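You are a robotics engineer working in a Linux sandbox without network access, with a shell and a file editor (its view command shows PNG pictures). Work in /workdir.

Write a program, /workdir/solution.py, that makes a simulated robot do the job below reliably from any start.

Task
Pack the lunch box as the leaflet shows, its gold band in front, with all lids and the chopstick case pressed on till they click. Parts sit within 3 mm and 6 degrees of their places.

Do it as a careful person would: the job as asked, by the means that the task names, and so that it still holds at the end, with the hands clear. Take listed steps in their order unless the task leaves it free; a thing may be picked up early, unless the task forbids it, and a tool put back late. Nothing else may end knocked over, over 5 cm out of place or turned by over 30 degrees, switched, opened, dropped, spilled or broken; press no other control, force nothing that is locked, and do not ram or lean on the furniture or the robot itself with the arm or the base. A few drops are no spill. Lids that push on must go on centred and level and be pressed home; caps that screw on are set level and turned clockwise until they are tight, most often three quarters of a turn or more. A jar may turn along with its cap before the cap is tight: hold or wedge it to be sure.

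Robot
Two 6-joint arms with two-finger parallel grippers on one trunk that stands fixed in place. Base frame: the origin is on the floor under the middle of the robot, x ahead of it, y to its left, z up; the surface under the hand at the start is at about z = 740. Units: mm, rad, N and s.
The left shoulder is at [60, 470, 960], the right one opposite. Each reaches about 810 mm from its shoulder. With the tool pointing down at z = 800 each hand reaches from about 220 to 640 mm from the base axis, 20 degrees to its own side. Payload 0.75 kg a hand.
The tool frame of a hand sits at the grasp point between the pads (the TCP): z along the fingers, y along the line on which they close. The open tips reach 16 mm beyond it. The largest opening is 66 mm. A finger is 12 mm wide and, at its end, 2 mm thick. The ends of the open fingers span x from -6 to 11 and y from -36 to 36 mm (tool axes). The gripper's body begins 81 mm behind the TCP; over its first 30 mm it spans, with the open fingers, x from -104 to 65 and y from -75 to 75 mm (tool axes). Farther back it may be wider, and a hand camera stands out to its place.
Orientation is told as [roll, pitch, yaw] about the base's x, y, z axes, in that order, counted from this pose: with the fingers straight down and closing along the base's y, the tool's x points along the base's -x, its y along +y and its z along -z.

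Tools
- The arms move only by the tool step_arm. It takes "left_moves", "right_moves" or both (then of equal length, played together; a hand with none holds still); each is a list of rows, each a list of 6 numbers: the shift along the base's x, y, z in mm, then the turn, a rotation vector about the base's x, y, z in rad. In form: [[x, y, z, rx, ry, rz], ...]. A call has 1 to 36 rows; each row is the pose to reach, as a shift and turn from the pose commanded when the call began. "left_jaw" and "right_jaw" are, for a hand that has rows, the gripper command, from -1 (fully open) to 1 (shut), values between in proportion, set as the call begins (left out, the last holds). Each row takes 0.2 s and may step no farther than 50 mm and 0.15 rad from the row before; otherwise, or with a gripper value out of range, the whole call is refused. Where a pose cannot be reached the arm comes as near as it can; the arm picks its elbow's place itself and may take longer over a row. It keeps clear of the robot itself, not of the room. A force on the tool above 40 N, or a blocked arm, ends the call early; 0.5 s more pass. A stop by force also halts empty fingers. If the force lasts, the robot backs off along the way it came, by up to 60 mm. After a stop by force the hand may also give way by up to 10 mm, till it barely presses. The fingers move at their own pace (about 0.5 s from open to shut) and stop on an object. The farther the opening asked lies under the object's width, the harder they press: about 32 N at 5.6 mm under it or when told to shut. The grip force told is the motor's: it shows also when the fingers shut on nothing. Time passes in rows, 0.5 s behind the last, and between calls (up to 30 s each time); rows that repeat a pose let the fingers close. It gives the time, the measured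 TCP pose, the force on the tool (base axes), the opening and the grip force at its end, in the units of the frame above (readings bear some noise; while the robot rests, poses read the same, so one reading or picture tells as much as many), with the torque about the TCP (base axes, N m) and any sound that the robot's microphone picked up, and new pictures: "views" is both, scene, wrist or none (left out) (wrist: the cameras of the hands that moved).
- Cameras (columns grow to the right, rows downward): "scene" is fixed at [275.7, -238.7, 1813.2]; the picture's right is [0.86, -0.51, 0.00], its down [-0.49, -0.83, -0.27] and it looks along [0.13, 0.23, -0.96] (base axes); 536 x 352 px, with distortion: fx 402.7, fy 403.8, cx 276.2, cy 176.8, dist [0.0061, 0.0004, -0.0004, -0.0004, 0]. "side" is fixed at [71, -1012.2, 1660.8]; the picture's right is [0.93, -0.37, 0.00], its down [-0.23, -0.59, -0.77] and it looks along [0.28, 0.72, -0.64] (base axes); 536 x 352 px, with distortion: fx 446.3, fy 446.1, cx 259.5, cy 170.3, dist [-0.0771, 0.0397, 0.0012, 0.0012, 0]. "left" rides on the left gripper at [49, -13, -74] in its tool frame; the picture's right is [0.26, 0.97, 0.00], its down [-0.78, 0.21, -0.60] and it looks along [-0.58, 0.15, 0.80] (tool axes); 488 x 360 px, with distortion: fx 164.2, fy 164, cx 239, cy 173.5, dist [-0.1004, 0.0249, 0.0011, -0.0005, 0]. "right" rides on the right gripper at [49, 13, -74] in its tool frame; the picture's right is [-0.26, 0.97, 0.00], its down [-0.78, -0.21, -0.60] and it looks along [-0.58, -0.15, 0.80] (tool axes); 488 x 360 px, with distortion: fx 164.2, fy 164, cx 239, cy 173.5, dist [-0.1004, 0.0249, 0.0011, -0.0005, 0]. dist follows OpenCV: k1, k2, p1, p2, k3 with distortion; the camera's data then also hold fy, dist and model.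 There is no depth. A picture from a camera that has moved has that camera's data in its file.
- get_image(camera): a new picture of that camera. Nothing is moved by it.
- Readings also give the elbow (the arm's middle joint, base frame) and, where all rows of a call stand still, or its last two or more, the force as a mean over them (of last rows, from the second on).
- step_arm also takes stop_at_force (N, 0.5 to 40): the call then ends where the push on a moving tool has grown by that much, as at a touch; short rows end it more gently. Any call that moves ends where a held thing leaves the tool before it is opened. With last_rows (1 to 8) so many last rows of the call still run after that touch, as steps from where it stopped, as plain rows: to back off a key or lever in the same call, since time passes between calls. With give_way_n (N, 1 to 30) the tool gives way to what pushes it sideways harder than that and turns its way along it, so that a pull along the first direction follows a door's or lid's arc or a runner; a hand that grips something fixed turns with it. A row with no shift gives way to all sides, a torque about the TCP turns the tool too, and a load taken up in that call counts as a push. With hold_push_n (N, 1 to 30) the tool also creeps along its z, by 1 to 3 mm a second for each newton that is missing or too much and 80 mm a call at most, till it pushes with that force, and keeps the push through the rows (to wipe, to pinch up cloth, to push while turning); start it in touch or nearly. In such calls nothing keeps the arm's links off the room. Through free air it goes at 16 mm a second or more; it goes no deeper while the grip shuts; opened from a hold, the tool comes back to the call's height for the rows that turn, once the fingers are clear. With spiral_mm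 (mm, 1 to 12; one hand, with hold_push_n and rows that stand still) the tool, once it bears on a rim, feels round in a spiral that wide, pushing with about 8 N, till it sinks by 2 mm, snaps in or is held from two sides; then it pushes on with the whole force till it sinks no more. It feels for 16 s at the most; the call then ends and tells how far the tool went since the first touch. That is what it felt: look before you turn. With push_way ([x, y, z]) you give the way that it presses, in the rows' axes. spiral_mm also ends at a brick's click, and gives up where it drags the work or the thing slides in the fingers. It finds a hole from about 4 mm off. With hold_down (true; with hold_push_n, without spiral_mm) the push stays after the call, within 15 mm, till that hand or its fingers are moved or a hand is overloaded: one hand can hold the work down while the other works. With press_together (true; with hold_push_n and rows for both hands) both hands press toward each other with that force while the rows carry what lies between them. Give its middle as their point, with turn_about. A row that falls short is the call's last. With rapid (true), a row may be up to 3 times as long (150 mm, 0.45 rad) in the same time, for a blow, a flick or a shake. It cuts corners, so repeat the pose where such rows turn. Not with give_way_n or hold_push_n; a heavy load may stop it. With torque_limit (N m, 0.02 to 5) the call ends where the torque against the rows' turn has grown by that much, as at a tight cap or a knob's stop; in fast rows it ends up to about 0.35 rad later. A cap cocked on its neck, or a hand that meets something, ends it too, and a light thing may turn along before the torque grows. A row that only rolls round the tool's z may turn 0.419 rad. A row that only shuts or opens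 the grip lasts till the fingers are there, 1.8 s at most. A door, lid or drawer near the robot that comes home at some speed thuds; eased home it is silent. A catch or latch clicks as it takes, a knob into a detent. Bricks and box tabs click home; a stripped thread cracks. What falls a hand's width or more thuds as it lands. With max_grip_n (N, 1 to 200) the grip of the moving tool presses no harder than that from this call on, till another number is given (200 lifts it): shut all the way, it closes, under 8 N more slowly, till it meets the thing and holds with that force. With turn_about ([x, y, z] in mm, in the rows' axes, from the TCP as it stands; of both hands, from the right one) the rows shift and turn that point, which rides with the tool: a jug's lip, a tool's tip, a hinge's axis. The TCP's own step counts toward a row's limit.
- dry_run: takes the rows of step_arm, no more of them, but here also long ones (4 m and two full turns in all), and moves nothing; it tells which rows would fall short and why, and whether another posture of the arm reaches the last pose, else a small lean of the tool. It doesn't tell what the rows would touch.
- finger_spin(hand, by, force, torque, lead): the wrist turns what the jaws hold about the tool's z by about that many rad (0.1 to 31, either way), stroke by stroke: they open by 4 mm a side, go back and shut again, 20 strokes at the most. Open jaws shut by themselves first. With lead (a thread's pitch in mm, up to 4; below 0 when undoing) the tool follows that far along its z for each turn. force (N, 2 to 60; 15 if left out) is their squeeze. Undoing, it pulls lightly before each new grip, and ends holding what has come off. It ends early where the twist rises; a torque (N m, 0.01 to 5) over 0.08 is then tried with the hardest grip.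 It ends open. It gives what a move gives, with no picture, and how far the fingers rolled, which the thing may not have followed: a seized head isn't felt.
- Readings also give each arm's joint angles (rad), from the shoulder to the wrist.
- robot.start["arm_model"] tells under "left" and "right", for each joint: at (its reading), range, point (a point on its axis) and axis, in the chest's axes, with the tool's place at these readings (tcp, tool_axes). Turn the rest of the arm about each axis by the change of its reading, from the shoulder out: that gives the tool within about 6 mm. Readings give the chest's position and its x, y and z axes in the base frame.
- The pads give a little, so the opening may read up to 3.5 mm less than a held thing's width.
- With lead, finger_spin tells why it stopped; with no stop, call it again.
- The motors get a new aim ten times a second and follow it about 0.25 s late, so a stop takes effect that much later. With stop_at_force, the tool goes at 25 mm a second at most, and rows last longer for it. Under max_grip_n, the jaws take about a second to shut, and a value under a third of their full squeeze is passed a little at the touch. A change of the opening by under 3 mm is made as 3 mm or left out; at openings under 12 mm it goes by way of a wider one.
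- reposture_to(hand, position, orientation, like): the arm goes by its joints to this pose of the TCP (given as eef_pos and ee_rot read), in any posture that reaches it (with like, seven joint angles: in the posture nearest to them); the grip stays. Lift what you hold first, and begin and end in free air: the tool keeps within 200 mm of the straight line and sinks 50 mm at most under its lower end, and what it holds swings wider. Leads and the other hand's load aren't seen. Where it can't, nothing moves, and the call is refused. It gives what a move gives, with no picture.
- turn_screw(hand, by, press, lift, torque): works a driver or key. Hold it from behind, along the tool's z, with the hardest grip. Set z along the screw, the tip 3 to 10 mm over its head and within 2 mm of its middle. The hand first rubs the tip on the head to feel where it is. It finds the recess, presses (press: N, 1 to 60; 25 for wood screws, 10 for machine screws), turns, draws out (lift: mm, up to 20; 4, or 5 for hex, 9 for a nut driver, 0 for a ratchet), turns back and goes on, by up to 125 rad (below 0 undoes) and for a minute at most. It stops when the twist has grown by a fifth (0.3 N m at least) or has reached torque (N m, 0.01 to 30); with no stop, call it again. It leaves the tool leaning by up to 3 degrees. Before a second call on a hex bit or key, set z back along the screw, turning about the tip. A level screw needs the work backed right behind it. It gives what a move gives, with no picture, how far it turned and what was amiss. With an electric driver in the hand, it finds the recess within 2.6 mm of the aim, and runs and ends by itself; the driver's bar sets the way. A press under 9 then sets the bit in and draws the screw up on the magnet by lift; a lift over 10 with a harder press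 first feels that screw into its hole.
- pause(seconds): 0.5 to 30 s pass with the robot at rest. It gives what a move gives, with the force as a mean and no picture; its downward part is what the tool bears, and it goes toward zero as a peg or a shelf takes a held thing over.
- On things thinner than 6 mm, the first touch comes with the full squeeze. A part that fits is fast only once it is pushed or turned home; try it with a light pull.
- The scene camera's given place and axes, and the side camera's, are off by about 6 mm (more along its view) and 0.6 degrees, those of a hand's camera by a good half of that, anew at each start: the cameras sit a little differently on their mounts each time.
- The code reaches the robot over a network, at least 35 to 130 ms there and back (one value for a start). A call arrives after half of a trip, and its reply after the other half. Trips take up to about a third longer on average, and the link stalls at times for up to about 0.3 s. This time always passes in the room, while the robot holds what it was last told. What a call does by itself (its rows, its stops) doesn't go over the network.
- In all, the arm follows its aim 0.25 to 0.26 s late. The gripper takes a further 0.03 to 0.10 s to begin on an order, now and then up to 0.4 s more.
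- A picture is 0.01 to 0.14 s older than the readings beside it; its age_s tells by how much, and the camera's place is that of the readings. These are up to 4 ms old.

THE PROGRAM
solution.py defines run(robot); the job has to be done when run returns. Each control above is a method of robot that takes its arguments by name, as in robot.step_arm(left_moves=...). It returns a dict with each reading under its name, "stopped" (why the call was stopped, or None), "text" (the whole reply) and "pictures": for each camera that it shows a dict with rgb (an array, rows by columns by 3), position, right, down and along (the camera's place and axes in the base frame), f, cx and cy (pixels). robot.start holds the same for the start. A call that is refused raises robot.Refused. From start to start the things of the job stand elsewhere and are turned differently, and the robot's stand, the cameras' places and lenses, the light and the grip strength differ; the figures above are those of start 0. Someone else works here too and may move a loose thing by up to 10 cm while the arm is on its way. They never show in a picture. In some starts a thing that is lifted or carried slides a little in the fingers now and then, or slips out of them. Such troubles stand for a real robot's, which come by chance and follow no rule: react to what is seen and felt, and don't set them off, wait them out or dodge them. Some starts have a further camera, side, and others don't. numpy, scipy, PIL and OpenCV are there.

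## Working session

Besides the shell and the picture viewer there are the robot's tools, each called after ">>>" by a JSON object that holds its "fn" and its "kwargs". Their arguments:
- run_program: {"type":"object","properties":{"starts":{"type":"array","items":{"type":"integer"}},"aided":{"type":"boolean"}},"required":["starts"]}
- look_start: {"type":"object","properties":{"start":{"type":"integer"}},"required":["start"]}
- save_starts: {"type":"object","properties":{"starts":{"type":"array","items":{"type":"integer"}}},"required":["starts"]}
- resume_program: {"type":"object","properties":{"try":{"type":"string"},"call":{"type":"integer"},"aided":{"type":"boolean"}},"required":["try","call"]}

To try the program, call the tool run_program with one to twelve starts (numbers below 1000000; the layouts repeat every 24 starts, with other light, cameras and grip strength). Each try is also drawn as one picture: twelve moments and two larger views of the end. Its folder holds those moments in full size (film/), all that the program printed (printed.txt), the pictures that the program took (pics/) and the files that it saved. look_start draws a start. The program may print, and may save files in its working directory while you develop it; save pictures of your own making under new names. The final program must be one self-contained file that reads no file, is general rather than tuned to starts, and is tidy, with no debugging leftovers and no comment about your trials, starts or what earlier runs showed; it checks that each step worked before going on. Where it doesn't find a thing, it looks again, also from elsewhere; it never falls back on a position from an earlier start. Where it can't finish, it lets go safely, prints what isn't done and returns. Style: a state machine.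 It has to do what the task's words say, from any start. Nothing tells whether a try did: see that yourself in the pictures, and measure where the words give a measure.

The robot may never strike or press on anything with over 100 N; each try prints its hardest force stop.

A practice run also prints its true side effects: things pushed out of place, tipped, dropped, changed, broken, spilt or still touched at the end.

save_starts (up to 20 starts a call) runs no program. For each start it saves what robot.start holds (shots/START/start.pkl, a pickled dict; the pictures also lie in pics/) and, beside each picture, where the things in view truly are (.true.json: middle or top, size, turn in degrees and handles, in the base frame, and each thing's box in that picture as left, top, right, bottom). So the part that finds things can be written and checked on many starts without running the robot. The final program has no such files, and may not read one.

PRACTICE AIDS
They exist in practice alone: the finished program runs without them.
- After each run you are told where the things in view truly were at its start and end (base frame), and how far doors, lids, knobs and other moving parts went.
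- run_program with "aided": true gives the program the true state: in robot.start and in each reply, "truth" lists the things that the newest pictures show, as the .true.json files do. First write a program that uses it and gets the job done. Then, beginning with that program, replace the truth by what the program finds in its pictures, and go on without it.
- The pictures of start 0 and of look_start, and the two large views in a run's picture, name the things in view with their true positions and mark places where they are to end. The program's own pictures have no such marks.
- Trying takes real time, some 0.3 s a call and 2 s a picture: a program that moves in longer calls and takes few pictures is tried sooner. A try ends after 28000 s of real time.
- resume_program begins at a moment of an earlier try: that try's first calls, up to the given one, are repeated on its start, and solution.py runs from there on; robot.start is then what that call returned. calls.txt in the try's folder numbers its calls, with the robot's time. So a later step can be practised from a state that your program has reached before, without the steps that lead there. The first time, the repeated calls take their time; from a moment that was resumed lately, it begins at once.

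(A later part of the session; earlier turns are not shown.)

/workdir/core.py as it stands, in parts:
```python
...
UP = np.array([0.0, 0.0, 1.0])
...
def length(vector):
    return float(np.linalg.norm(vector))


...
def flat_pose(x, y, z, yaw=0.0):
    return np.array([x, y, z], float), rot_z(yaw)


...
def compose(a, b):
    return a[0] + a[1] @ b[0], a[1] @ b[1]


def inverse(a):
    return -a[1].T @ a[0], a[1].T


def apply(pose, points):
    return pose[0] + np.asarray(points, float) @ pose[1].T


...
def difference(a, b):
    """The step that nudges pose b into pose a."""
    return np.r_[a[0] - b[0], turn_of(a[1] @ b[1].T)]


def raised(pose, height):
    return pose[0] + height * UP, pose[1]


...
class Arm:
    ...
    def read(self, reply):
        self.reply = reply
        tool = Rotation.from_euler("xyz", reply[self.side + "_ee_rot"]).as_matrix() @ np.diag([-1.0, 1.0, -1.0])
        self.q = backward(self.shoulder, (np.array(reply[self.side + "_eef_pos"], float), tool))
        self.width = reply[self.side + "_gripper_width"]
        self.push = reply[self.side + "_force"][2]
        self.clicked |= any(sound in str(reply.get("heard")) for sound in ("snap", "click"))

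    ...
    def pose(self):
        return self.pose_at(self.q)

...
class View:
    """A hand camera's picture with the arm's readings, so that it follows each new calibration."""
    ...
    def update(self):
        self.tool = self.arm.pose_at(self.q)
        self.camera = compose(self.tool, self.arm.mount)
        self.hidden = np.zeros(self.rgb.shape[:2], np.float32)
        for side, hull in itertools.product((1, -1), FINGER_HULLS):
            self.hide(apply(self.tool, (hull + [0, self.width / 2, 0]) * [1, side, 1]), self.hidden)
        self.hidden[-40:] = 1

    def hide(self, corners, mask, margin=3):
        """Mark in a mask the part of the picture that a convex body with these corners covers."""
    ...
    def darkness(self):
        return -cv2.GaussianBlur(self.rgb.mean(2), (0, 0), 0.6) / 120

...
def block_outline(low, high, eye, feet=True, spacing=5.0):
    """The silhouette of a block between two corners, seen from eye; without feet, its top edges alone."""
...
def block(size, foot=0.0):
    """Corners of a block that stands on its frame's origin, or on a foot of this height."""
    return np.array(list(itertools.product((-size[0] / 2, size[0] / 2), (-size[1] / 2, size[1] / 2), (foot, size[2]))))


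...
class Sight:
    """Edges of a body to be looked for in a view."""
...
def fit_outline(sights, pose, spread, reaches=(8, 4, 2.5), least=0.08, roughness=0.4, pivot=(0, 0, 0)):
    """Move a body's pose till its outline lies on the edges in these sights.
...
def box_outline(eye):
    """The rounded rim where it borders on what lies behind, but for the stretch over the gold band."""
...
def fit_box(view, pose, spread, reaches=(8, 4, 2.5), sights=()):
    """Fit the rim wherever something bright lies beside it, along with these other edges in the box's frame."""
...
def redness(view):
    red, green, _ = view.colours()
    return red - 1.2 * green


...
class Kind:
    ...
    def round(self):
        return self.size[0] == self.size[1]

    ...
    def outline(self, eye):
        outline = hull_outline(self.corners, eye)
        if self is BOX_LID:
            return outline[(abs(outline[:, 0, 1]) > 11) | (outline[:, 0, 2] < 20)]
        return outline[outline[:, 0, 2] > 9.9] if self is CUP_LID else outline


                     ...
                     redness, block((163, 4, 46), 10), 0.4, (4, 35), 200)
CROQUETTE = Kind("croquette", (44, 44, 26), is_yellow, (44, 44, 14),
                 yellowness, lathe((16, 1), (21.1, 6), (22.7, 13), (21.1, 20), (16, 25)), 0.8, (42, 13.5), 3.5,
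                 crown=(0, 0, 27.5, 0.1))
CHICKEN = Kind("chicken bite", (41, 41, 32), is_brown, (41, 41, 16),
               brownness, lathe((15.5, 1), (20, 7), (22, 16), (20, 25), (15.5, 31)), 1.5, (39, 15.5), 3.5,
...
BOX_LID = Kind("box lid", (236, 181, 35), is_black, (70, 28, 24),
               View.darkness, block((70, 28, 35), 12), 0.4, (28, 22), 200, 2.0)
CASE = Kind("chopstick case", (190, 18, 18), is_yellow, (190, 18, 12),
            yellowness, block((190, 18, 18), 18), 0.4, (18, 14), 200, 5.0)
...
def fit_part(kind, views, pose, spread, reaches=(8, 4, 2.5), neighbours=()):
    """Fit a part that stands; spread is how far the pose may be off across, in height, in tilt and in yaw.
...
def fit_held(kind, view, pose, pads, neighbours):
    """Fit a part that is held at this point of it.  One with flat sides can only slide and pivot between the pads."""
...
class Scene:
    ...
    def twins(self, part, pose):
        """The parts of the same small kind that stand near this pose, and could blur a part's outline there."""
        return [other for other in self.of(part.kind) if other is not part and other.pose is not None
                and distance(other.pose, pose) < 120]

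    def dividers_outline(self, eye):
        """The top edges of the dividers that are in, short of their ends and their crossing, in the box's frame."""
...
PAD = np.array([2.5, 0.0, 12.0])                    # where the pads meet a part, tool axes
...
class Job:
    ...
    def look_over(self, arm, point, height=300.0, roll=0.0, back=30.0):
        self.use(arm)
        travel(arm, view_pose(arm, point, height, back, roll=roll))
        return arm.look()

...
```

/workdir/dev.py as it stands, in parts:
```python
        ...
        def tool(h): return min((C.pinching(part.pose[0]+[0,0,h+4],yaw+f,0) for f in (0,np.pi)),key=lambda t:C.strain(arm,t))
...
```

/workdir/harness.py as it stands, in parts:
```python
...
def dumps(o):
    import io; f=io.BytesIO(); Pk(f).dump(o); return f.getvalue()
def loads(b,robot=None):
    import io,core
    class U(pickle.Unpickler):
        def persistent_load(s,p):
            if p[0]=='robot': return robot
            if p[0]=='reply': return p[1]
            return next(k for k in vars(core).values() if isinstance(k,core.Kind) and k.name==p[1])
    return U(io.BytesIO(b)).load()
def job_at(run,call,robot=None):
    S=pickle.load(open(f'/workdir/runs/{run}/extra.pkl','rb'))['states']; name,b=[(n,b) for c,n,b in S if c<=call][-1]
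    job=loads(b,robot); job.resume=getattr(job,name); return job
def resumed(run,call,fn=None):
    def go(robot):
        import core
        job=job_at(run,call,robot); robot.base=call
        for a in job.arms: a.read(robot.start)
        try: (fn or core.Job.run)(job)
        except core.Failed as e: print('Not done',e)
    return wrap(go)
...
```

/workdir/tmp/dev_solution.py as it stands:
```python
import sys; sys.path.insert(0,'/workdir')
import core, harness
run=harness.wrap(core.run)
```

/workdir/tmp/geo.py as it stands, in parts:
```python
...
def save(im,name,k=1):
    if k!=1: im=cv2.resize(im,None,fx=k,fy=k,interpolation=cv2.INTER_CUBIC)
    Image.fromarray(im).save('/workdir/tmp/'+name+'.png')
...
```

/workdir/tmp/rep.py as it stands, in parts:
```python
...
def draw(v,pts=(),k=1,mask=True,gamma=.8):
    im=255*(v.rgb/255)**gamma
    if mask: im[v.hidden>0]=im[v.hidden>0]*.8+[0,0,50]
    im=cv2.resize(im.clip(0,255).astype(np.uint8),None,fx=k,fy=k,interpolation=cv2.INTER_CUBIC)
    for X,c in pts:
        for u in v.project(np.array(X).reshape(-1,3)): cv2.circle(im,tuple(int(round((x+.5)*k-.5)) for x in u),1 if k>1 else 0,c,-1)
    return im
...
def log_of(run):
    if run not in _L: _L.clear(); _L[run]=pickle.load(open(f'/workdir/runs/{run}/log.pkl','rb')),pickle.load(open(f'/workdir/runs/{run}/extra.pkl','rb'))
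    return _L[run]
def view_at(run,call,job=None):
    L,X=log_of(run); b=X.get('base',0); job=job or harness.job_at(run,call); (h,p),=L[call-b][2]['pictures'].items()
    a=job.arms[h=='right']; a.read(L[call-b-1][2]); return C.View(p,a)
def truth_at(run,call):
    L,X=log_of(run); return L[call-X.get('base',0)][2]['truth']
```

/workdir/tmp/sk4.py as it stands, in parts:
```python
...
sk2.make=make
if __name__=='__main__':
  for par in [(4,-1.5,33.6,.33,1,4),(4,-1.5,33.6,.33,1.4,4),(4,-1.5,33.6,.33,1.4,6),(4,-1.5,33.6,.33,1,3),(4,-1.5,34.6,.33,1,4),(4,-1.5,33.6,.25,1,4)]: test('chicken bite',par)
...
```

```bash
cd /workdir/tmp && cat > cv1.py <<'E'
"dataset: second carry looks and inspect looks with true offsets"
from rep import *
from core import *
import re
KEY={'croquette':'small croq','chicken bite':'chicken','rice roll':'rice','kimchi cup':'kimchi cup','cup lid':'cup lid'}
def collect(run):
    L,X=log_of(run); S=X['states']; out=[]; b0=X.get('base',0)
    for i,(c,n,b) in enumerate(S[:-1]):
        if n not in('carry','inspect'): continue
        c2,n2,b2=S[i+1]; job=harness.loads(b2); p=job.part
        if not p.kind.round or not job.plan.final or (n=='carry' and n2 not in('set_down','set_on')): continue
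        ks=[k for k in range(c+1,c2+1) if L[k-b0][0]=='get_image']
        if not ks: continue
        k=ks[-1]; v=view_at(run,k,job); T=truth_at(run,k)
        bx=[t for t in T if t['name']=='lunch box']
        if not bx: continue
        B=flat_pose(*bx[0]['centre'][:2],740,np.radians(bx[0]['yaw'])); pl=(p.base or p).place[0]
        q=[apply(inverse(B),t['centre']) for t in T if t['name'].startswith(KEY[p.kind.name])]
        if not q: continue
        d=min(q,key=lambda a:length(a[:2]-pl[:2]))
        if length(d[:2]-pl[:2])>10: continue
        if n=='carry':
            held=compose(v.tool,inverse(job.plan.grip)); v.hide(apply(held,block(p.kind.size)),v.hidden)
        v.features={}; v.rgb=v.rgb.astype(np.uint8)
        out.append((run,k,n,harness.dumps((job,v)),d,B))
    return out
if __name__=='__main__':
    D=[]
    for r in sys.argv[2:]: D+=collect(r)
    pickle.dump(D,open(sys.argv[1],'wb')); print(len(D))
E
python cv1.py cv.pkl 022_start7 023_start17 024_start5 024_start18 024_start6 025_start1 025_start2
cat > cv2_.py <<'E'
from rep import *
from core import *
import core
D=pickle.load(open('cv.pkl','rb'))
def load(b):
    job,v=harness.loads(b); v.rgb=v.rgb.astype(np.float32); return job,v
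def boxfit(job,v,z,t,div,bleed=0,fil=0,nominal=False):
    sc=job.scene
    if nominal:
        for p in sc.parts[:2]: p.pose=compose(sc.box,p.place)
    def ol(eye):
        o=sc.dividers_outline(eye); P,al,out=np.moveaxis(o,1,0)
        n=np.cross(al,P-eye); n/=np.linalg.norm(n,axis=1,keepdims=True)*np.sign((n*out).sum(1,keepdims=True))
        o[:,0]+=fil*(n-out)+bleed*np.linalg.norm(P-eye,axis=1,keepdims=True)*n
        return o
    return fit_box(v,sc.box,[2,2,z,t,t,2/150],sights=[Sight(v,redness(v),ol)] if div else [])
def evaluate(name,fn,state='carry',show=False):
    rows=[]
    for run,k,n,b,d,B in D:
        if n!=state: continue
        job,v=load(b); p=job.part; f=fn(job,v)
        if n=='carry':
            m=apply(inverse(f.pose),apply(compose(v.tool,inverse(job.plan.grip)),p.kind.size[2]/2*UP))
        else:
            v.camera=compose(compose(job.scene.box,inverse(f.pose)),v.camera)
            o=fit_part(p.kind,[v],p.pose,(2,.5,.003,.02),neighbours=job.scene.twins(p,p.pose)).pose
            m=apply(inverse(job.scene.box),apply(o,p.kind.pinch[1]*UP))
        ax=(f.pose[1].T@v.tool[1])[:2,:2]; ax[:,1]*=v.arm.sign
        rows.append((run,p.kind.name,d,m-d,ax,v.arm.side,difference(f.pose,job.scene.box)[2]))
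        if show: print(run,k,v.arm.side,p.kind.name,d,m-d,ax[:,0],f.count,difference(f.pose,job.scene.box)*[1,1,1,100,100,100])
    runs=sorted({r[0] for r in rows}); kinds=['croquette','chicken bite']; N=3*len(runs)+2+4; A=[];y=[]
    for run,kn,d,e,ax,*_ in rows:
        a=np.zeros((2,N)); i=3*runs.index(run); a[:,i:i+3]=[[1,0,-d[1]/100],[0,1,d[0]/100]]; a[:,-2:]=ax
        if kn in kinds: j=N-6+2*kinds.index(kn); a[:,j:j+2]=np.eye(2)
        A.append(a); y.append(e[:2])
    A=np.vstack(A); y=np.concatenate(y); P=np.diag([2,2,1.2]*len(runs)+[.7]*4+[.01]*2)
    x=np.linalg.lstsq(np.vstack([A,P]),np.r_[y,np.zeros(N)],rcond=None)[0]; r=(y-A@x).reshape(-1,2)
    print(name,state,len(rows),'raw',np.sqrt((y.reshape(-1,2)**2).mean(0)),'tool bias',x[-2:],'kinds',x[-6:-2],'res',np.sqrt((r**2).mean(0)),'runs',np.sqrt((x[:-6].reshape(-1,3)**2).mean(0)),'dz',np.mean([r[-1] for r in rows]).round(2),'ez',np.mean([r[3][2] for r in rows]).round(2))
if __name__=='__main__':
  for st in('carry','inspect'):
    evaluate('rim tight',lambda j,v:boxfit(j,v,.4,.002,0),st)
    evaluate('rim loose',lambda j,v:boxfit(j,v,1.2,.006,0),st)
    evaluate('div loose',lambda j,v:boxfit(j,v,1.2,.006,1),st)
    evaluate('div loose nominal',lambda j,v:boxfit(j,v,1.2,.006,1,nominal=True),st)
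    evaluate('div tight',lambda j,v:boxfit(j,v,.4,.002,1),st)
    evaluate('div z.4',lambda j,v:boxfit(j,v,.4,.006,1),st)
    evaluate('div bleed',lambda j,v:boxfit(j,v,1.2,.006,1,.0023),st)
    evaluate('div fil',lambda j,v:boxfit(j,v,1.2,.006,1,0,1),st)
E
time python cv2_.py
```

```text
192
rim tight carry 89 raw [1.5 0.7] tool bias [ 0.5 -0.3] kinds [-0.8  0.3 -0.9 -0.1] res [1.3 0.6] runs [0.3 0.2 0.4] dz -0.04 ez 0.14
rim loose carry 89 raw [1.8 0.8] tool bias [ 0.7 -0.3] kinds [-0.8  0.3 -1.  -0.1] res [1.4 0.6] runs [0.3 0.2 0.3] dz -0.05 ez 0.15
div loose carry 89 raw [2. 1.] tool bias [ 0.8 -0.4] kinds [-1.4  0.3 -0.8 -0.1] res [1.4 0.7] runs [0.4 0.4 0.3] dz -0.12 ez 0.22
div loose nominal carry 89 raw [1.8 0.9] tool bias [ 0.7 -0.5] kinds [-1.4  0.4 -0.7 -0.1] res [1.3 0.7] runs [0.3 0.3 0.3] dz -0.14 ez 0.21
div tight carry 89 raw [1.9 0.8] tool bias [ 0.8 -0.4] kinds [-1.3  0.3 -0.9 -0. ] res [1.3 0.7] runs [0.4 0.3 0.3] dz -0.13 ez 0.22
div z.4 carry 89 raw [1.9 1. ] tool bias [ 0.7 -0.4] kinds [-1.3  0.2 -0.9 -0.1] res [1.3 0.7] runs [0.4 0.4 0.3] dz -0.06 ez 0.16
div bleed carry 89 raw [1.9 1. ] tool bias [ 0.6 -0.1] kinds [-1.5 -0.2 -0.7 -0.6] res [1.4 0.7] runs [0.4 0.4 0.3] dz -0.2 ez 0.4
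div fil carry 89 raw [2.2 1.1] tool bias [ 1.  -0.7] kinds [-1.4  0.8 -0.9  0.5] res [1.5 0.7] runs [0.5 0.4 0.3] dz -0.11 ez 0.1
rim tight inspect 103 raw [0.9 0.6] tool bias [-0.   0.1] kinds [-0.3 -0.2 -0.1 -0.2] res [0.8 0.6] runs [0.2 0.1 0.3] dz -0.0 ez 2.56
rim loose inspect 103 raw [0.9 0.6] tool bias [0.  0.2] kinds [-0.5 -0.2 -0.2 -0.2] res [0.8 0.6] runs [0.2 0.1 0.3] dz 0.01 ez 2.56
div loose inspect 103 raw [1.  0.8] tool bias [ 0.3 -0. ] kinds [-0.5  0.  -0.4 -0.1] res [0.7 0.6] runs [0.4 0.3 0.4] dz 0.01 ez 2.55
div loose nominal inspect 103 raw [1.  0.8] tool bias [ 0.3 -0.1] kinds [-0.5  0.1 -0.3 -0.1] res [0.6 0.6] runs [0.4 0.3 0.5] dz -0.01 ez 2.54
div tight inspect 103 raw [1.  0.8] tool bias [ 0.3 -0.1] kinds [-0.4  0.  -0.4 -0.1] res [0.7 0.6] runs [0.4 0.3 0.4] dz -0.05 ez 2.56
div z.4 inspect 103 raw [1.  0.8] tool bias [ 0.2 -0. ] kinds [-0.5 -0.  -0.4 -0.1] res [0.7 0.6] runs [0.4 0.3 0.4] dz 0.02 ez 2.55
div bleed inspect 103 raw [1.  0.8] tool bias [0.  0.2] kinds [-0.5 -0.3 -0.3 -0.4] res [0.7 0.6] runs [0.4 0.3 0.4] dz -0.15 ez 2.58
div fil inspect 103 raw [1.2 0.9] tool bias [ 0.6 -0.2] kinds [-0.6  0.3 -0.4  0.2] res [0.7 0.6] runs [0.5 0.3 0.4] dz 0.09 ez 2.52
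real	1m22.846s
user	1m19.676s
sys	0m1.287s
```

```bash
cd /workdir/tmp && cat > cv3.py <<'E'
from cv2_ import *
import collections
R=collections.defaultdict(list)
for run,k,n,b,d,B in D:
    if n!='carry': continue
    job,v=load(b); p=job.part; o=[]
    held=compose(v.tool,inverse(job.plan.grip))
    for f in (boxfit(job,v,.4,.002,0),boxfit(job,v,1.2,.006,1)):
        m=apply(inverse(f.pose),apply(held,p.kind.size[2]/2*UP)); ax=(f.pose[1].T@v.tool[1])[:2,:2]
        o.append((m-d)[:2]@ax)
    # outline of held part
    v.update(); exp=held; g=fit_held(p.kind,v,exp,apply(job.plan.grip,PAD),())
    oo=(g.pose[0]-held[0])@v.tool[1]
    R[run,v.arm.side].append(f"{p.kind.name[:3]}{d[0]:+.0f} {o[0][0]:+.1f}/{o[1][0]:+.1f} z{(m-d)[2]:+.0f} dz{f.pose[0][2]-740:+.1f} [{oo[0]:+.1f}]")
for k,r in R.items(): print(k[0][4:],k[1][0],' | '.join(r))
E
python cv3.py
```

```text
start7 l cro-32 +0.4/+0.3 z-0 dz-0.2 [+0.6] | cro-82 +0.2/+2.3 z+1 dz-0.9 [+0.5] | chi+82 +4.7/+4.5 z+1 dz+1.1 [-0.8] | chi+27 +2.2/+2.5 z+1 dz-0.6 [-0.9] | ric-31 -0.5/+0.1 z+1 dz+0.3 [-0.8] | ric-83 -0.4/-0.4 z+1 dz+0.2 [-0.2]
start7 r chi+80 +1.0/+1.5 z+1 dz-0.5 [+0.1] | kim+30 +0.3/+1.2 z+0 dz+0.2 [-0.0] | kim+81 +0.7/+0.5 z-0 dz-0.0 [+0.0] | cup+30 +1.9/+0.2 z+0 dz+0.5 [-0.3] | cup+79 +2.2/+1.9 z+8 dz+0.3 [+0.0] | cup+81 +0.6/+0.3 z-0 dz+0.2 [-0.1] | cup+81 +0.6/+0.3 z+1 dz-0.3 [-0.0] | cup+83 +0.4/+0.1 z+0 dz-0.0 [+0.0] | cup+81 +0.8/+0.5 z-0 dz+0.0 [+0.0] | cup+79 -2.0/-0.9 z+1 dz-0.3 [+0.0]
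start17 l cro-32 -0.4/-0.7 z-0 dz+0.1 [+0.9] | cro-80 +1.4/+5.0 z+2 dz-1.0 [+0.4] | chi+82 +4.4/+4.5 z+2 dz-0.3 [-1.0] | chi+31 -0.1/+1.7 z-1 dz-0.4 [+0.1] | ric-30 +0.6/+0.5 z+2 dz+0.1 [-0.9] | ric-83 -0.0/+2.6 z+0 dz-0.3 [-0.5]
start17 r chi+82 -1.8/-1.0 z-2 dz-0.2 [+0.7] | kim+30 +0.5/+0.7 z+1 dz-0.1 [+0.1] | kim+82 -0.4/-1.1 z+0 dz+0.5 [-0.0] | cup+29 +0.8/+1.1 z+0 dz+0.1 [-0.1] | cup+83 -0.6/-1.1 z-0 dz+0.4 [+0.2]
start5 l cro-32 -0.4/-0.2 z-0 dz-0.2 [+1.1] | cro-84 +1.1/+2.5 z+0 dz+0.1 [+0.7] | ric-33 -1.1/-0.8 z+1 dz-0.2 [-0.9] | ric-81 +1.6/+3.2 z+1 dz-0.3 [-0.1]
start5 r chi+85 -1.7/-2.5 z-2 dz-0.3 [+1.6] | chi+34 -2.0/-0.9 z-3 dz-0.6 [+1.8] | kim+32 -0.4/-0.2 z+0 dz+0.3 [-0.0] | kim+83 -0.8/-2.7 z-1 dz+0.7 [+0.0] | cup+30 +1.0/-0.9 z-1 dz+0.6 [-0.0] | cup+82 +1.1/-1.2 z-1 dz+0.6 [+0.1]
start18 r cro-31 -2.6/-2.3 z-2 dz+1.3 [+2.3] | cro-78 -2.3/-2.2 z-5 dz+0.8 [+3.1] | chi+82 -2.7/-2.6 z-4 dz+1.1 [+2.0] | chi+30 -0.4/+0.1 z+0 dz+0.5 [-0.0] | kim+31 +0.0/+0.2 z+1 dz-0.5 [+0.0] | kim+83 -2.2/-0.6 z-0 dz+0.3 [+0.0] | cup+29 -0.2/+1.5 z+0 dz+0.0 [-0.0] | cup+84 -1.9/-0.4 z-1 dz+0.1 [+0.2]
start18 l ric-35 -1.7/-1.7 z-1 dz+0.1 [-0.6] | ric-83 -1.5/+0.8 z-0 dz+0.2 [-0.9]
start6 l cro-35 +0.7/+0.8 z+0 dz+0.0 [+0.7] | cro-81 +1.4/+0.8 z-1 dz+0.7 [+0.4] | ric-30 +0.8/+0.8 z+1 dz-0.3 [-0.9] | ric-82 -0.0/+0.1 z+1 dz+0.2 [-0.5]
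start6 r chi+83 -0.6/+0.3 z+1 dz-0.7 [+1.0] | chi+33 -1.6/-1.3 z-5 dz+0.1 [+2.4] | chi+32 -1.7/-2.1 z-3 dz+0.3 [+1.3] | kim+31 +0.1/+0.1 z-0 dz+0.4 [-0.0] | kim+81 +1.4/+0.5 z+1 dz+0.0 [+0.0] | cup+29 +0.0/+0.1 z-1 dz+0.4 [-0.1] | cup+82 -0.4/-0.9 z-1 dz+0.5 [+0.1]
start1 l cro-30 +1.8/+2.8 z+1 dz-0.9 [+0.1] | cro-81 +2.2/+4.4 z+2 dz-1.5 [+0.4] | cro-78 +2.3/+4.7 z+2 dz-1.7 [+0.3] | cro-80 +2.1/+3.6 z+2 dz-1.4 [+0.2] | cro-79 +1.7/+3.8 z+2 dz-1.3 [+0.5] | ric-29 +1.8/+1.2 z+1 dz-0.7 [-1.2] | ric-78 +3.0/+3.9 z+4 dz-1.3 [-0.6] | cro-83 +1.0/+2.9 z-0 dz-0.2 [+0.6] | ric-81 +1.3/+2.5 z+1 dz-0.3 [-0.8]
start1 r cro-31 +0.9/+0.3 z-0 dz-0.8 [+1.1] | chi+79 +2.0/+1.7 z+1 dz-0.3 [-0.1] | chi+31 +2.9/+3.5 z+2 dz-0.5 [-0.1] | chi+29 +2.9/+3.9 z+3 dz-0.5 [-0.6] | kim+31 -0.5/-0.6 z+1 dz-0.2 [+0.0] | kim+79 +1.5/+1.4 z+1 dz-0.5 [+0.0] | cup+29 -0.0/+0.1 z-0 dz-0.1 [-0.0] | cup+80 +0.7/+0.1 z-0 dz-0.1 [+0.2]
start2 l cro-30 +2.3/+2.3 z+0 dz-0.4 [+0.6] | cro-85 +1.4/+1.3 z-1 dz+0.9 [+0.2] | cro-81 +1.2/+3.1 z+1 dz-0.9 [+0.1] | cro-85 +1.1/+1.1 z-2 dz+1.0 [+0.5] | cro-80 +0.9/+3.1 z+1 dz-1.1 [+0.4] | ric-31 -0.0/+0.1 z+2 dz-0.5 [-1.1] | ric-81 -0.8/+0.9 z+1 dz-0.8 [-0.4] | cro-84 +0.5/+1.5 z-1 dz+0.2 [+0.3]
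start2 r chi+79 +1.5/+1.2 z-0 dz-0.5 [+0.4] | chi+30 +0.1/+0.4 z+0 dz-0.7 [+0.2] | kim+28 +0.1/+0.8 z-0 dz+0.3 [-0.0] | kim+83 +1.2/+1.5 z+2 dz-1.2 [+0.0] | cup+31 +1.2/+1.2 z+0 dz-0.0 [+0.1] | cup+79 +1.9/+1.9 z+0 dz+0.1 [-0.1]
```

```bash
cd /workdir/tmp && cat > cv4.py <<'E'
from cv2_ import *
from cv1 import KEY
for run in sys.argv[1:]:
    L,X=log_of(run); S=X['states']
    for i,(c,n,b) in enumerate(S[:-1]):
        if n!='review': continue
        k=next(k for k in range(c+1,c+9) if L[k][0]=='get_image'); T=truth_at(run,k); bx=[t for t in T if t['name']=='lunch box'][0]
        B=flat_pose(*bx['centre'][:2],740,np.radians(bx['yaw']))
        for name,z,t,dv in (('rim',1.5,.01,0),('div',1.5,.01,1)):
            job=harness.loads(b); v=view_at(run,k,job); f=boxfit(job,v,z,t,dv); o=[]
            v.camera=compose(compose(job.scene.box,inverse(f.pose)),v.camera)
            for p in job.scene.of(CROQUETTE,CHICKEN,RICE,CUP_LID):
                g=fit_part(p.kind,[v],p.pose,(2,.5,.003,.02),neighbours=job.scene.twins(p,p.pose))
                m=apply(inverse(job.scene.box),apply(g.pose,p.kind.pinch[1]*UP))
                d=min((apply(inverse(B),t['centre']) for t in T if t['name'].startswith(KEY[p.kind.name])),key=lambda a:length((a-m)[:2]))
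                o.append(f"{p.kind.name[:3]}{d[0]:+.0f} {m[0]-d[0]:+.1f},{m[1]-d[1]:+.1f}")
            print(run[4:],k,v.arm.side[0],name,f.count,difference(f.pose,job.scene.box)[2:5]*[1,1e3,1e3],' | '.join(o))
        print('    eye',apply(inverse(B),v.camera[0]))
        save('a.png',draw(v,k=2,mask=False))
E
python cv4.py 025_start2 025_start1
```

```text
start2 947 r rim 75 [0.2 0.6 5.5] cro-29 +0.5,+0.3 | cro-79 +0.0,-0.9 | chi+81 -1.1,-0.3 | chi+30 -0.0,+0.0 | ric-32 +1.0,-0.7 | ric-80 +0.6,-0.5 | cup+30 +0.1,+0.7 | cup+80 +0.4,+0.2
start2 947 r div 171 [ 0.3 -2.1 -3.3] cro-29 +0.7,+0.5 | cro-79 +0.3,-0.7 | chi+81 -1.2,-0.1 | chi+30 +0.0,+0.2 | ric-32 +1.1,-0.4 | ric-80 +0.7,-0.3 | cup+30 +0.4,+1.1 | cup+80 +0.6,+0.6
    eye [ -2.2  -0.1 246.4]Traceback (most recent call last):
  File "/workdir/tmp/cv4.py", line 19, in <module>
    save('a.png',draw(v,k=2,mask=False))
    ~~~~^^^^^^^^^^^^^^^^^^^^^^^^^^^^^^^^
  File "/workdir/tmp/geo.py", line 19, in save
    Image.fromarray(im).save('/workdir/tmp/'+name+'.png')
    ~~~~~~~~~~~~~~~^^^^
    arr = obj.__array_interface__
          ^^^^^^^^^^^^^^^^^^^^^^^
AttributeError: 'str' object has no attribute '__array_interface__'
```

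View /workdir/tmp/a.png

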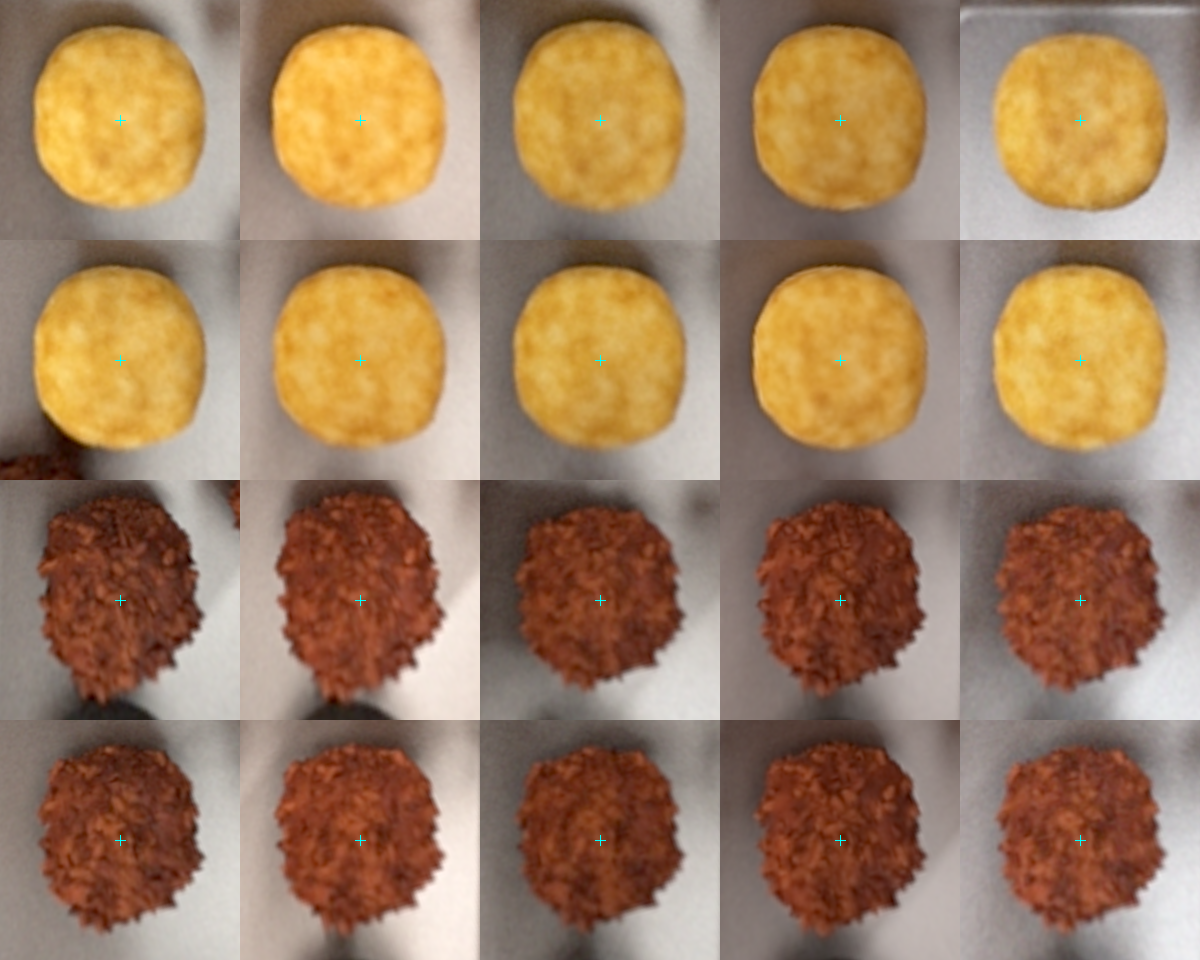

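```bash
cd /workdir/tmp && sed -i "s/save('a.png',draw(v,k=2,mask=False))/save(draw(v,k=2,mask=False),'a')/" cv4.py && python cv4.py 025_start1
```

```text
start1 1133 r rim 81 [ 0.3  2.2 -0.7] cro-30 -0.6,+0.9 | cro-78 -0.1,+1.1 | chi+81 -0.0,-0.6 | chi+30 -0.4,-0.3 | ric-30 -0.6,+0.9 | ric-79 -0.3,+1.5 | cup+32 -0.7,+0.1 | cup+81 -1.1,+0.1
start1 1133 r div 116 [ 0.4 -4.1  9.4] cro-30 -0.5,+0.8 | cro-78 -0.4,+1.0 | chi+81 +0.0,-0.8 | chi+30 -0.3,-0.5 | ric-30 -0.2,+0.5 | ric-79 +0.2,+1.1 | cup+32 -0.3,-0.1 | cup+81 -1.2,-0.1
    eye [ 17.9 -15.9 247.2]
start1 1220 l rim 88 [0.1 2.8 0.2] cro-31 +0.5,+0.3 | cro-80 +1.3,+0.9 | chi+81 -0.1,-1.6 | chi+29 -0.1,-0.8 | ric-30 -0.3,+0.5 | ric-80 +0.6,+1.5 | cup+32 -0.2,+0.5 | cup+79 +0.9,-0.4
start1 1220 l div 137 [ 1.2 12.5 11.3] cro-31 +0.3,+0.4 | cro-80 +1.3,+1.1 | chi+81 -0.2,-1.6 | chi+29 -0.4,-0.7 | ric-30 -1.1,+0.9 | ric-80 -0.0,+1.9 | cup+32 -1.5,+0.6 | cup+79 -0.3,-0.2
    eye [-67.6 -44.1 244.6]
start1 1251 r rim 79 [-0.   4.3  2.7] cro-31 +0.3,+0.2 | cro-80 +0.8,+1.1 | chi+81 -0.4,-2.0 | chi+30 -0.7,-0.5 | ric-30 -0.9,+0.1 | ric-80 +0.0,+1.2 | cup+32 -0.9,+0.2 | cup+83 -0.7,-1.3
start1 1251 r div 127 [0.  4.8 4.5] cro-31 +0.4,+0.2 | cro-80 +0.8,+1.1 | chi+81 -0.3,-2.1 | chi+30 -0.7,-0.5 | ric-30 -0.9,+0.1 | ric-80 +0.0,+1.3 | cup+32 -1.0,+0.1 | cup+83 -0.8,-1.5
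    eye [ 17.8 -16.2 248.8]
```

View /workdir/tmp/a.png

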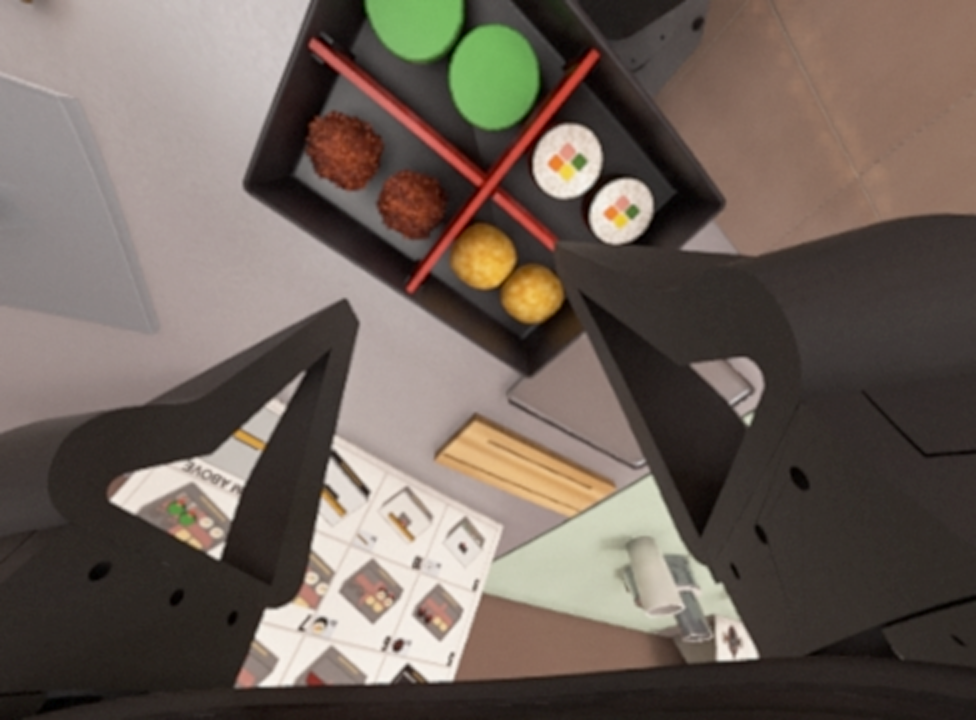

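```bash
cd /workdir/tmp && cat > cs1.py <<'E'
from rep import *
from core import *
D=[]
for run in '021_start12 022_start7 023_start17 024_start5 024_start18 024_start6 025_start1 025_start2'.split():
    L,X=log_of(run); S=X['states']; b0=X.get('base',0); cnt=0
    for i,(c,n,b) in enumerate(S[:-1]):
        if n!='carry': continue
        job=harness.loads(S[i+1][2])
        if job.part.kind is not CASE or not job.plan.final or cnt>1: continue
        ks=[k for k in range(c+1,S[i+1][0]+1) if L[k-b0][0]=='get_image']; k=ks[-1]; cnt+=1
        v=view_at(run,k,job); T={t['name']:t for t in truth_at(run,k)}
        if 'lunch box lid' not in T: continue
        t=T['lunch box lid']; B=flat_pose(*t['centre'][:2],786,np.radians(t['yaw'])); d=apply(inverse(B),T['chopstick case']['centre'])
        held=compose(v.tool,inverse(job.plan.grip)); lid=job.scene.lid.pose; m=apply(inverse(lid),apply(held,9*UP))
        s=np.sign(B[1][:,0]@lid[1][:,0]); d[:2]*=s; ax=np.sign((lid[1].T@v.tool[1])[0,0])
        print(run,k,v.arm.side,'err toward cam',round((m-d)[0]*ax,1),'y',round((m-d)[1],1),'z',round((m-d)[2],1),'grip',apply(job.plan.grip,PAD),'lid-box',(lid[0]-job.scene.box[0]))
        D.append((run,k,harness.dumps((job,v)),d))
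pickle.dump(D,open('cs.pkl','wb'))
job,v=harness.loads(D[-2][2]); held=compose(v.tool,inverse(job.plan.grip))
save(draw(v,[(apply(held,CASE.outline(apply(inverse(held),v.camera[0]))[:,0]),(255,0,0)),(apply(job.scene.lid.pose,BOX_LID.outline(apply(inverse(job.scene.lid.pose),v.camera[0]))[:,0]),(0,255,0))],k=3,mask=False)[:800,250:1250],'a')
E
python cs1.py
```

```text
022_start7 1182 right err toward cam 1.8 y 0.6 z -1.2 grip [-0.5 -0.7 16.7] lid-box [-0.7  0.1 46. ]
023_start17 1040 right err toward cam 1.4 y -0.4 z -2.4 grip [ 0.8 -0.3 18.7] lid-box [-0.9  0.5 46. ]
024_start5 998 right err toward cam 0.3 y 0.3 z -2.3 grip [-1.3 -0.3 18.2] lid-box [ 0.6 -0.5 46. ]
024_start18 1085 right err toward cam -2.8 y 0.8 z -3.6 grip [-1.8 -0.3 15.4] lid-box [-0.1  1.5 46. ]
024_start6 1073 right err toward cam 0.1 y 0.3 z -1.1 grip [ 0.7  0.6 17. ] lid-box [ 0.3 -0.4 46. ]
025_start1 1335 right err toward cam 3.9 y -2.0 z 1.0 grip [ 0.9 -1.6 13.4] lid-box [-0.6  0.4 46. ]
025_start1 1460 right err toward cam 5.2 y -2.1 z 0.9 grip [ 0.1 -1.4 13.5] lid-box [-1.1  0.8 46. ]
025_start2 1077 right err toward cam -1.0 y 0.3 z -2.3 grip [-0.9 -0.2 16.2] lid-box [ 0.1 -0.6 46. ]
```

View /workdir/tmp/a.png

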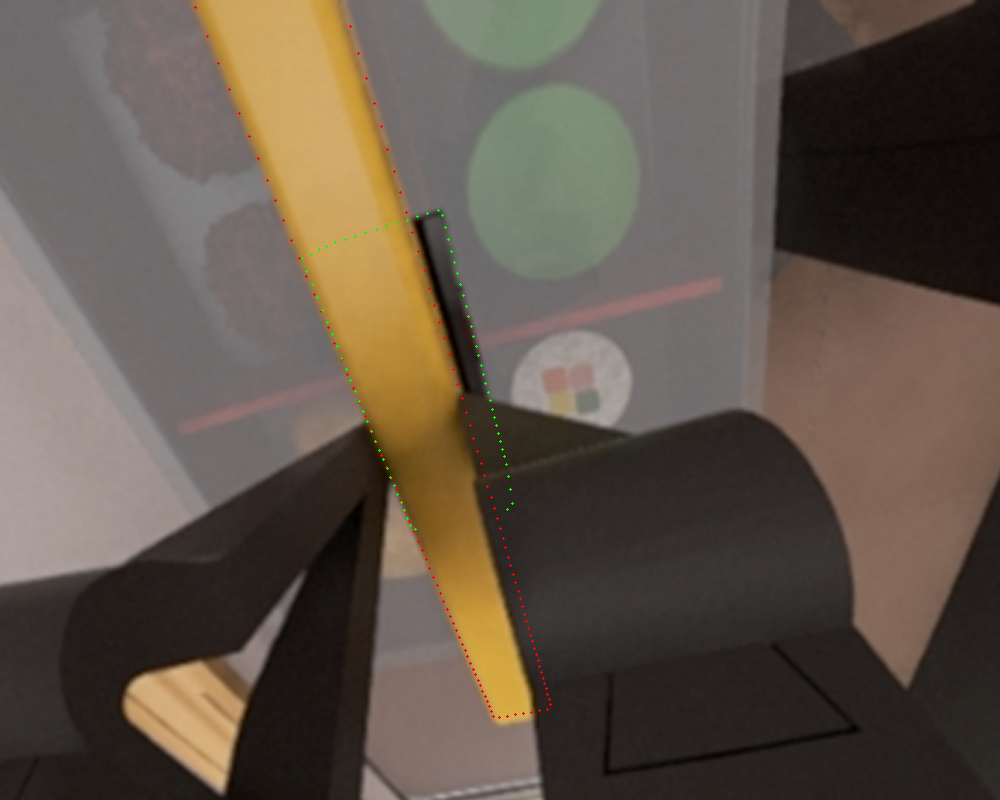

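```bash
cd /workdir && cat > solution.py <<'E'
import sys; sys.path.insert(0,'/workdir')
import core, harness, numpy as np
def f(job):
    for h,roll in ((250,0),(250,.8),(250,-.8),(220,.9),(300,0),(300,1.6)):
        job.look_over(job.arm,job.scene.box[0],h,roll,0.0)
run=harness.resumed('025_start1',1437,f)
E
```

```text
(no output)
```

>>> {"fn": "resume_program", "kwargs": {"try": "025_start1", "call": 1437, "aided": true}}

```text
start 1: the program ran to its end; ended at 2351 s after 18 calls; force stops 0; side effects: none; picture: runs/026_start1/film.png
truly, at the start (base frame, mm): lunch box middle [557.0, -67.0, 767.0], turned -85.0 degrees; long divider middle [630.0, 204.0, 767.0], turned -88.0 degrees; short divider middle [582.0, 202.0, 767.0], turned -88.0 degrees; small croquette middle [405.0, 267.0, 757.0], turned -88.0 degrees; small croquette middle [485.0, 269.0, 757.0], turned -88.0 degrees; chicken bite middle [408.0, 198.0, 760.0], turned -88.0 degrees; chicken bite middle [488.0, 200.0, 760.0], turned -88.0 degrees; rice roll slice middle [410.0, 131.0, 755.0], turned -88.0 degrees; rice roll slice middle [490.0, 133.0, 755.0], turned -88.0 degrees; kimchi cup middle [402.0, 34.0, 754.0], turned 53.0 degrees; kimchi cup middle [392.0, -64.0, 754.0], turned 96.0 degrees; cup lid middle [349.0, -150.0, 745.0], turned -177.0 degrees; cup lid middle [405.0, -224.0, 745.0], turned -94.0 degrees; lunch box lid middle [631.0, -357.0, 757.0], turned -68.0 degrees; chopstick case middle [430.0, -382.0, 749.0], turned 71.0 degrees; steel food tray middle [448.0, 200.0, 745.0], turned -88.0 degrees
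truly, at the end (base frame, mm): lunch box middle [386.0, -40.0, 767.0], turned -92.0 degrees; long divider middle [386.0, -40.0, 767.0], turned -92.0 degrees; short divider middle [386.0, -41.0, 767.0], turned -2.0 degrees; small croquette middle [429.0, -11.0, 757.0], turned -91.0 degrees; small croquette middle [429.0, 38.0, 757.0], turned -91.0 degrees; chicken bite middle [425.0, -122.0, 760.0], turned -92.0 degrees; chicken bite middle [428.0, -71.0, 760.0], turned -92.0 degrees; rice roll slice middle [346.0, -9.0, 755.0], turned -92.0 degrees; rice roll slice middle [345.0, 40.0, 755.0], turned -91.0 degrees; kimchi cup middle [342.0, -70.0, 758.0], turned 96.0 degrees; kimchi cup middle [340.0, -121.0, 758.0], turned 126.0 degrees; cup lid middle [340.0, -121.0, 771.0], turned -133.0 degrees; cup lid middle [342.0, -70.0, 771.0], turned -80.0 degrees; lunch box lid middle [386.0, -40.0, 804.0], turned 88.0 degrees; chopstick case middle [385.0, -35.0, 824.0], turned 88.0 degrees; steel food tray middle [448.0, 200.0, 745.0], turned -88.0 degrees
truly, parts that move: pizza box left lid wing turns from 90 (shut) to 0 (open) degrees: 0 at the start, 0 to 0 on the way, 0 at the end; pizza box lid flap turns from 90 (shut) to 0 (open) degrees: 0 at the start, 0 to 0 on the way, 0 at the end
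```

```bash
cd /workdir/tmp && cp dev_solution.py ../solution.py && cat > cs2.py <<'E'
from rep import *
from core import *
L,X=log_of('026_start1'); ks=[i for i,e in enumerate(L) if e[0]=='get_image']; ims=[]
V=[]
for k in ks:
    job=harness.job_at('025_start1',1437); a=job.arm; a.read(L[k-1][2]); V.append((job,View(L[k][2]['pictures'][a.side],a)))
for job,v in V:
    sc=job.scene; lid=sc.lid; case=job.part
    f=fit_box(v,sc.box,[3,3,.4,.002,.002,.02]); g=fit_part(BOX_LID,[v],lid.pose,(3,.5,.003,.03)); h=fit_part(CASE,[v],raised(case.pose,-5),(4,.5,.003,.04))
    def ol(eye): return block_outline((-118,-90.5,0),(118,90.5,11),eye,feet=False)
    e=fit_outline([Sight(v,v.darkness(),ol)],lid.pose,[3,3,.4,.002,.002,.02],least=.02)
    print('box',apply(inverse(f.pose),h.pose[0]),round(f.support,2),f.count,'clip',apply(inverse(g.pose),h.pose[0]),round(g.support,2),g.count,np.linalg.eigvalsh(g.information[:2,:2]),'edge',apply(inverse(e.pose),h.pose[0]),round(e.support,2),'case',round(h.support,2),np.linalg.eigvalsh(h.information[:2,:2]))
    P=[(apply(g.pose,BOX_LID.outline(apply(inverse(g.pose),v.camera[0]))[:,0]),(0,255,0)),(apply(f.pose,box_outline(apply(inverse(f.pose),v.camera[0]))[:,0]),(255,0,0))]
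    ims.append(draw(v,P,k=2,mask=False)[:440,180:800])
save(np.vstack([np.hstack(ims[:2]),np.hstack([ims[2],ims[5]])]),'a')
E
python cs2.py
```

```text
box [-6.4 -1.4 73.9] 0.55 59 clip [-5.9 -1.  28.2] 0.98 62 [ 6.8 87.3] edge [-0.   5.2 28.1] 0.58 case 0.99 [ 20.9 198.2]
box [-5.  -1.5 74.2] 0.36 33 clip [-4.2 -1.  28.3] 0.7 44 [ 4.1 42.7] edge [-11.7   5.1  28.3] 0.66 case 1.0 [  4.3 204. ]
box [-5.5 -1.2 72.9] 0.58 49 clip [-5.6 -0.6 27.3] 0.98 59 [  6.1 101.9] edge [ 1.1  5.1 27.3] 0.67 case 0.99 [ 19.8 281.7]
box [-4.5 -1.2 73.4] 0.41 30 clip [-4.8 -0.7 27.7] 0.73 44 [ 6.5 91.7] edge [-11.9   5.4  27.9] 0.6 case 1.0 [  5.1 258.7]
box [-6.8 -1.7 74.2] 0.52 62 clip [-6.1 -1.1 28.3] 0.92 58 [ 5.8 48.5] edge [-0.8  4.7 28.3] 0.53 case 0.99 [ 10.6 114.3]
box [-6.  -1.4 73.4] 0.38 46 clip [-5.5 -0.7 27.9] 0.93 56 [ 2.7 47.7] edge [ 0.3  4.7 27.8] 0.41 case 0.99 [ 17.2 157.8]
```

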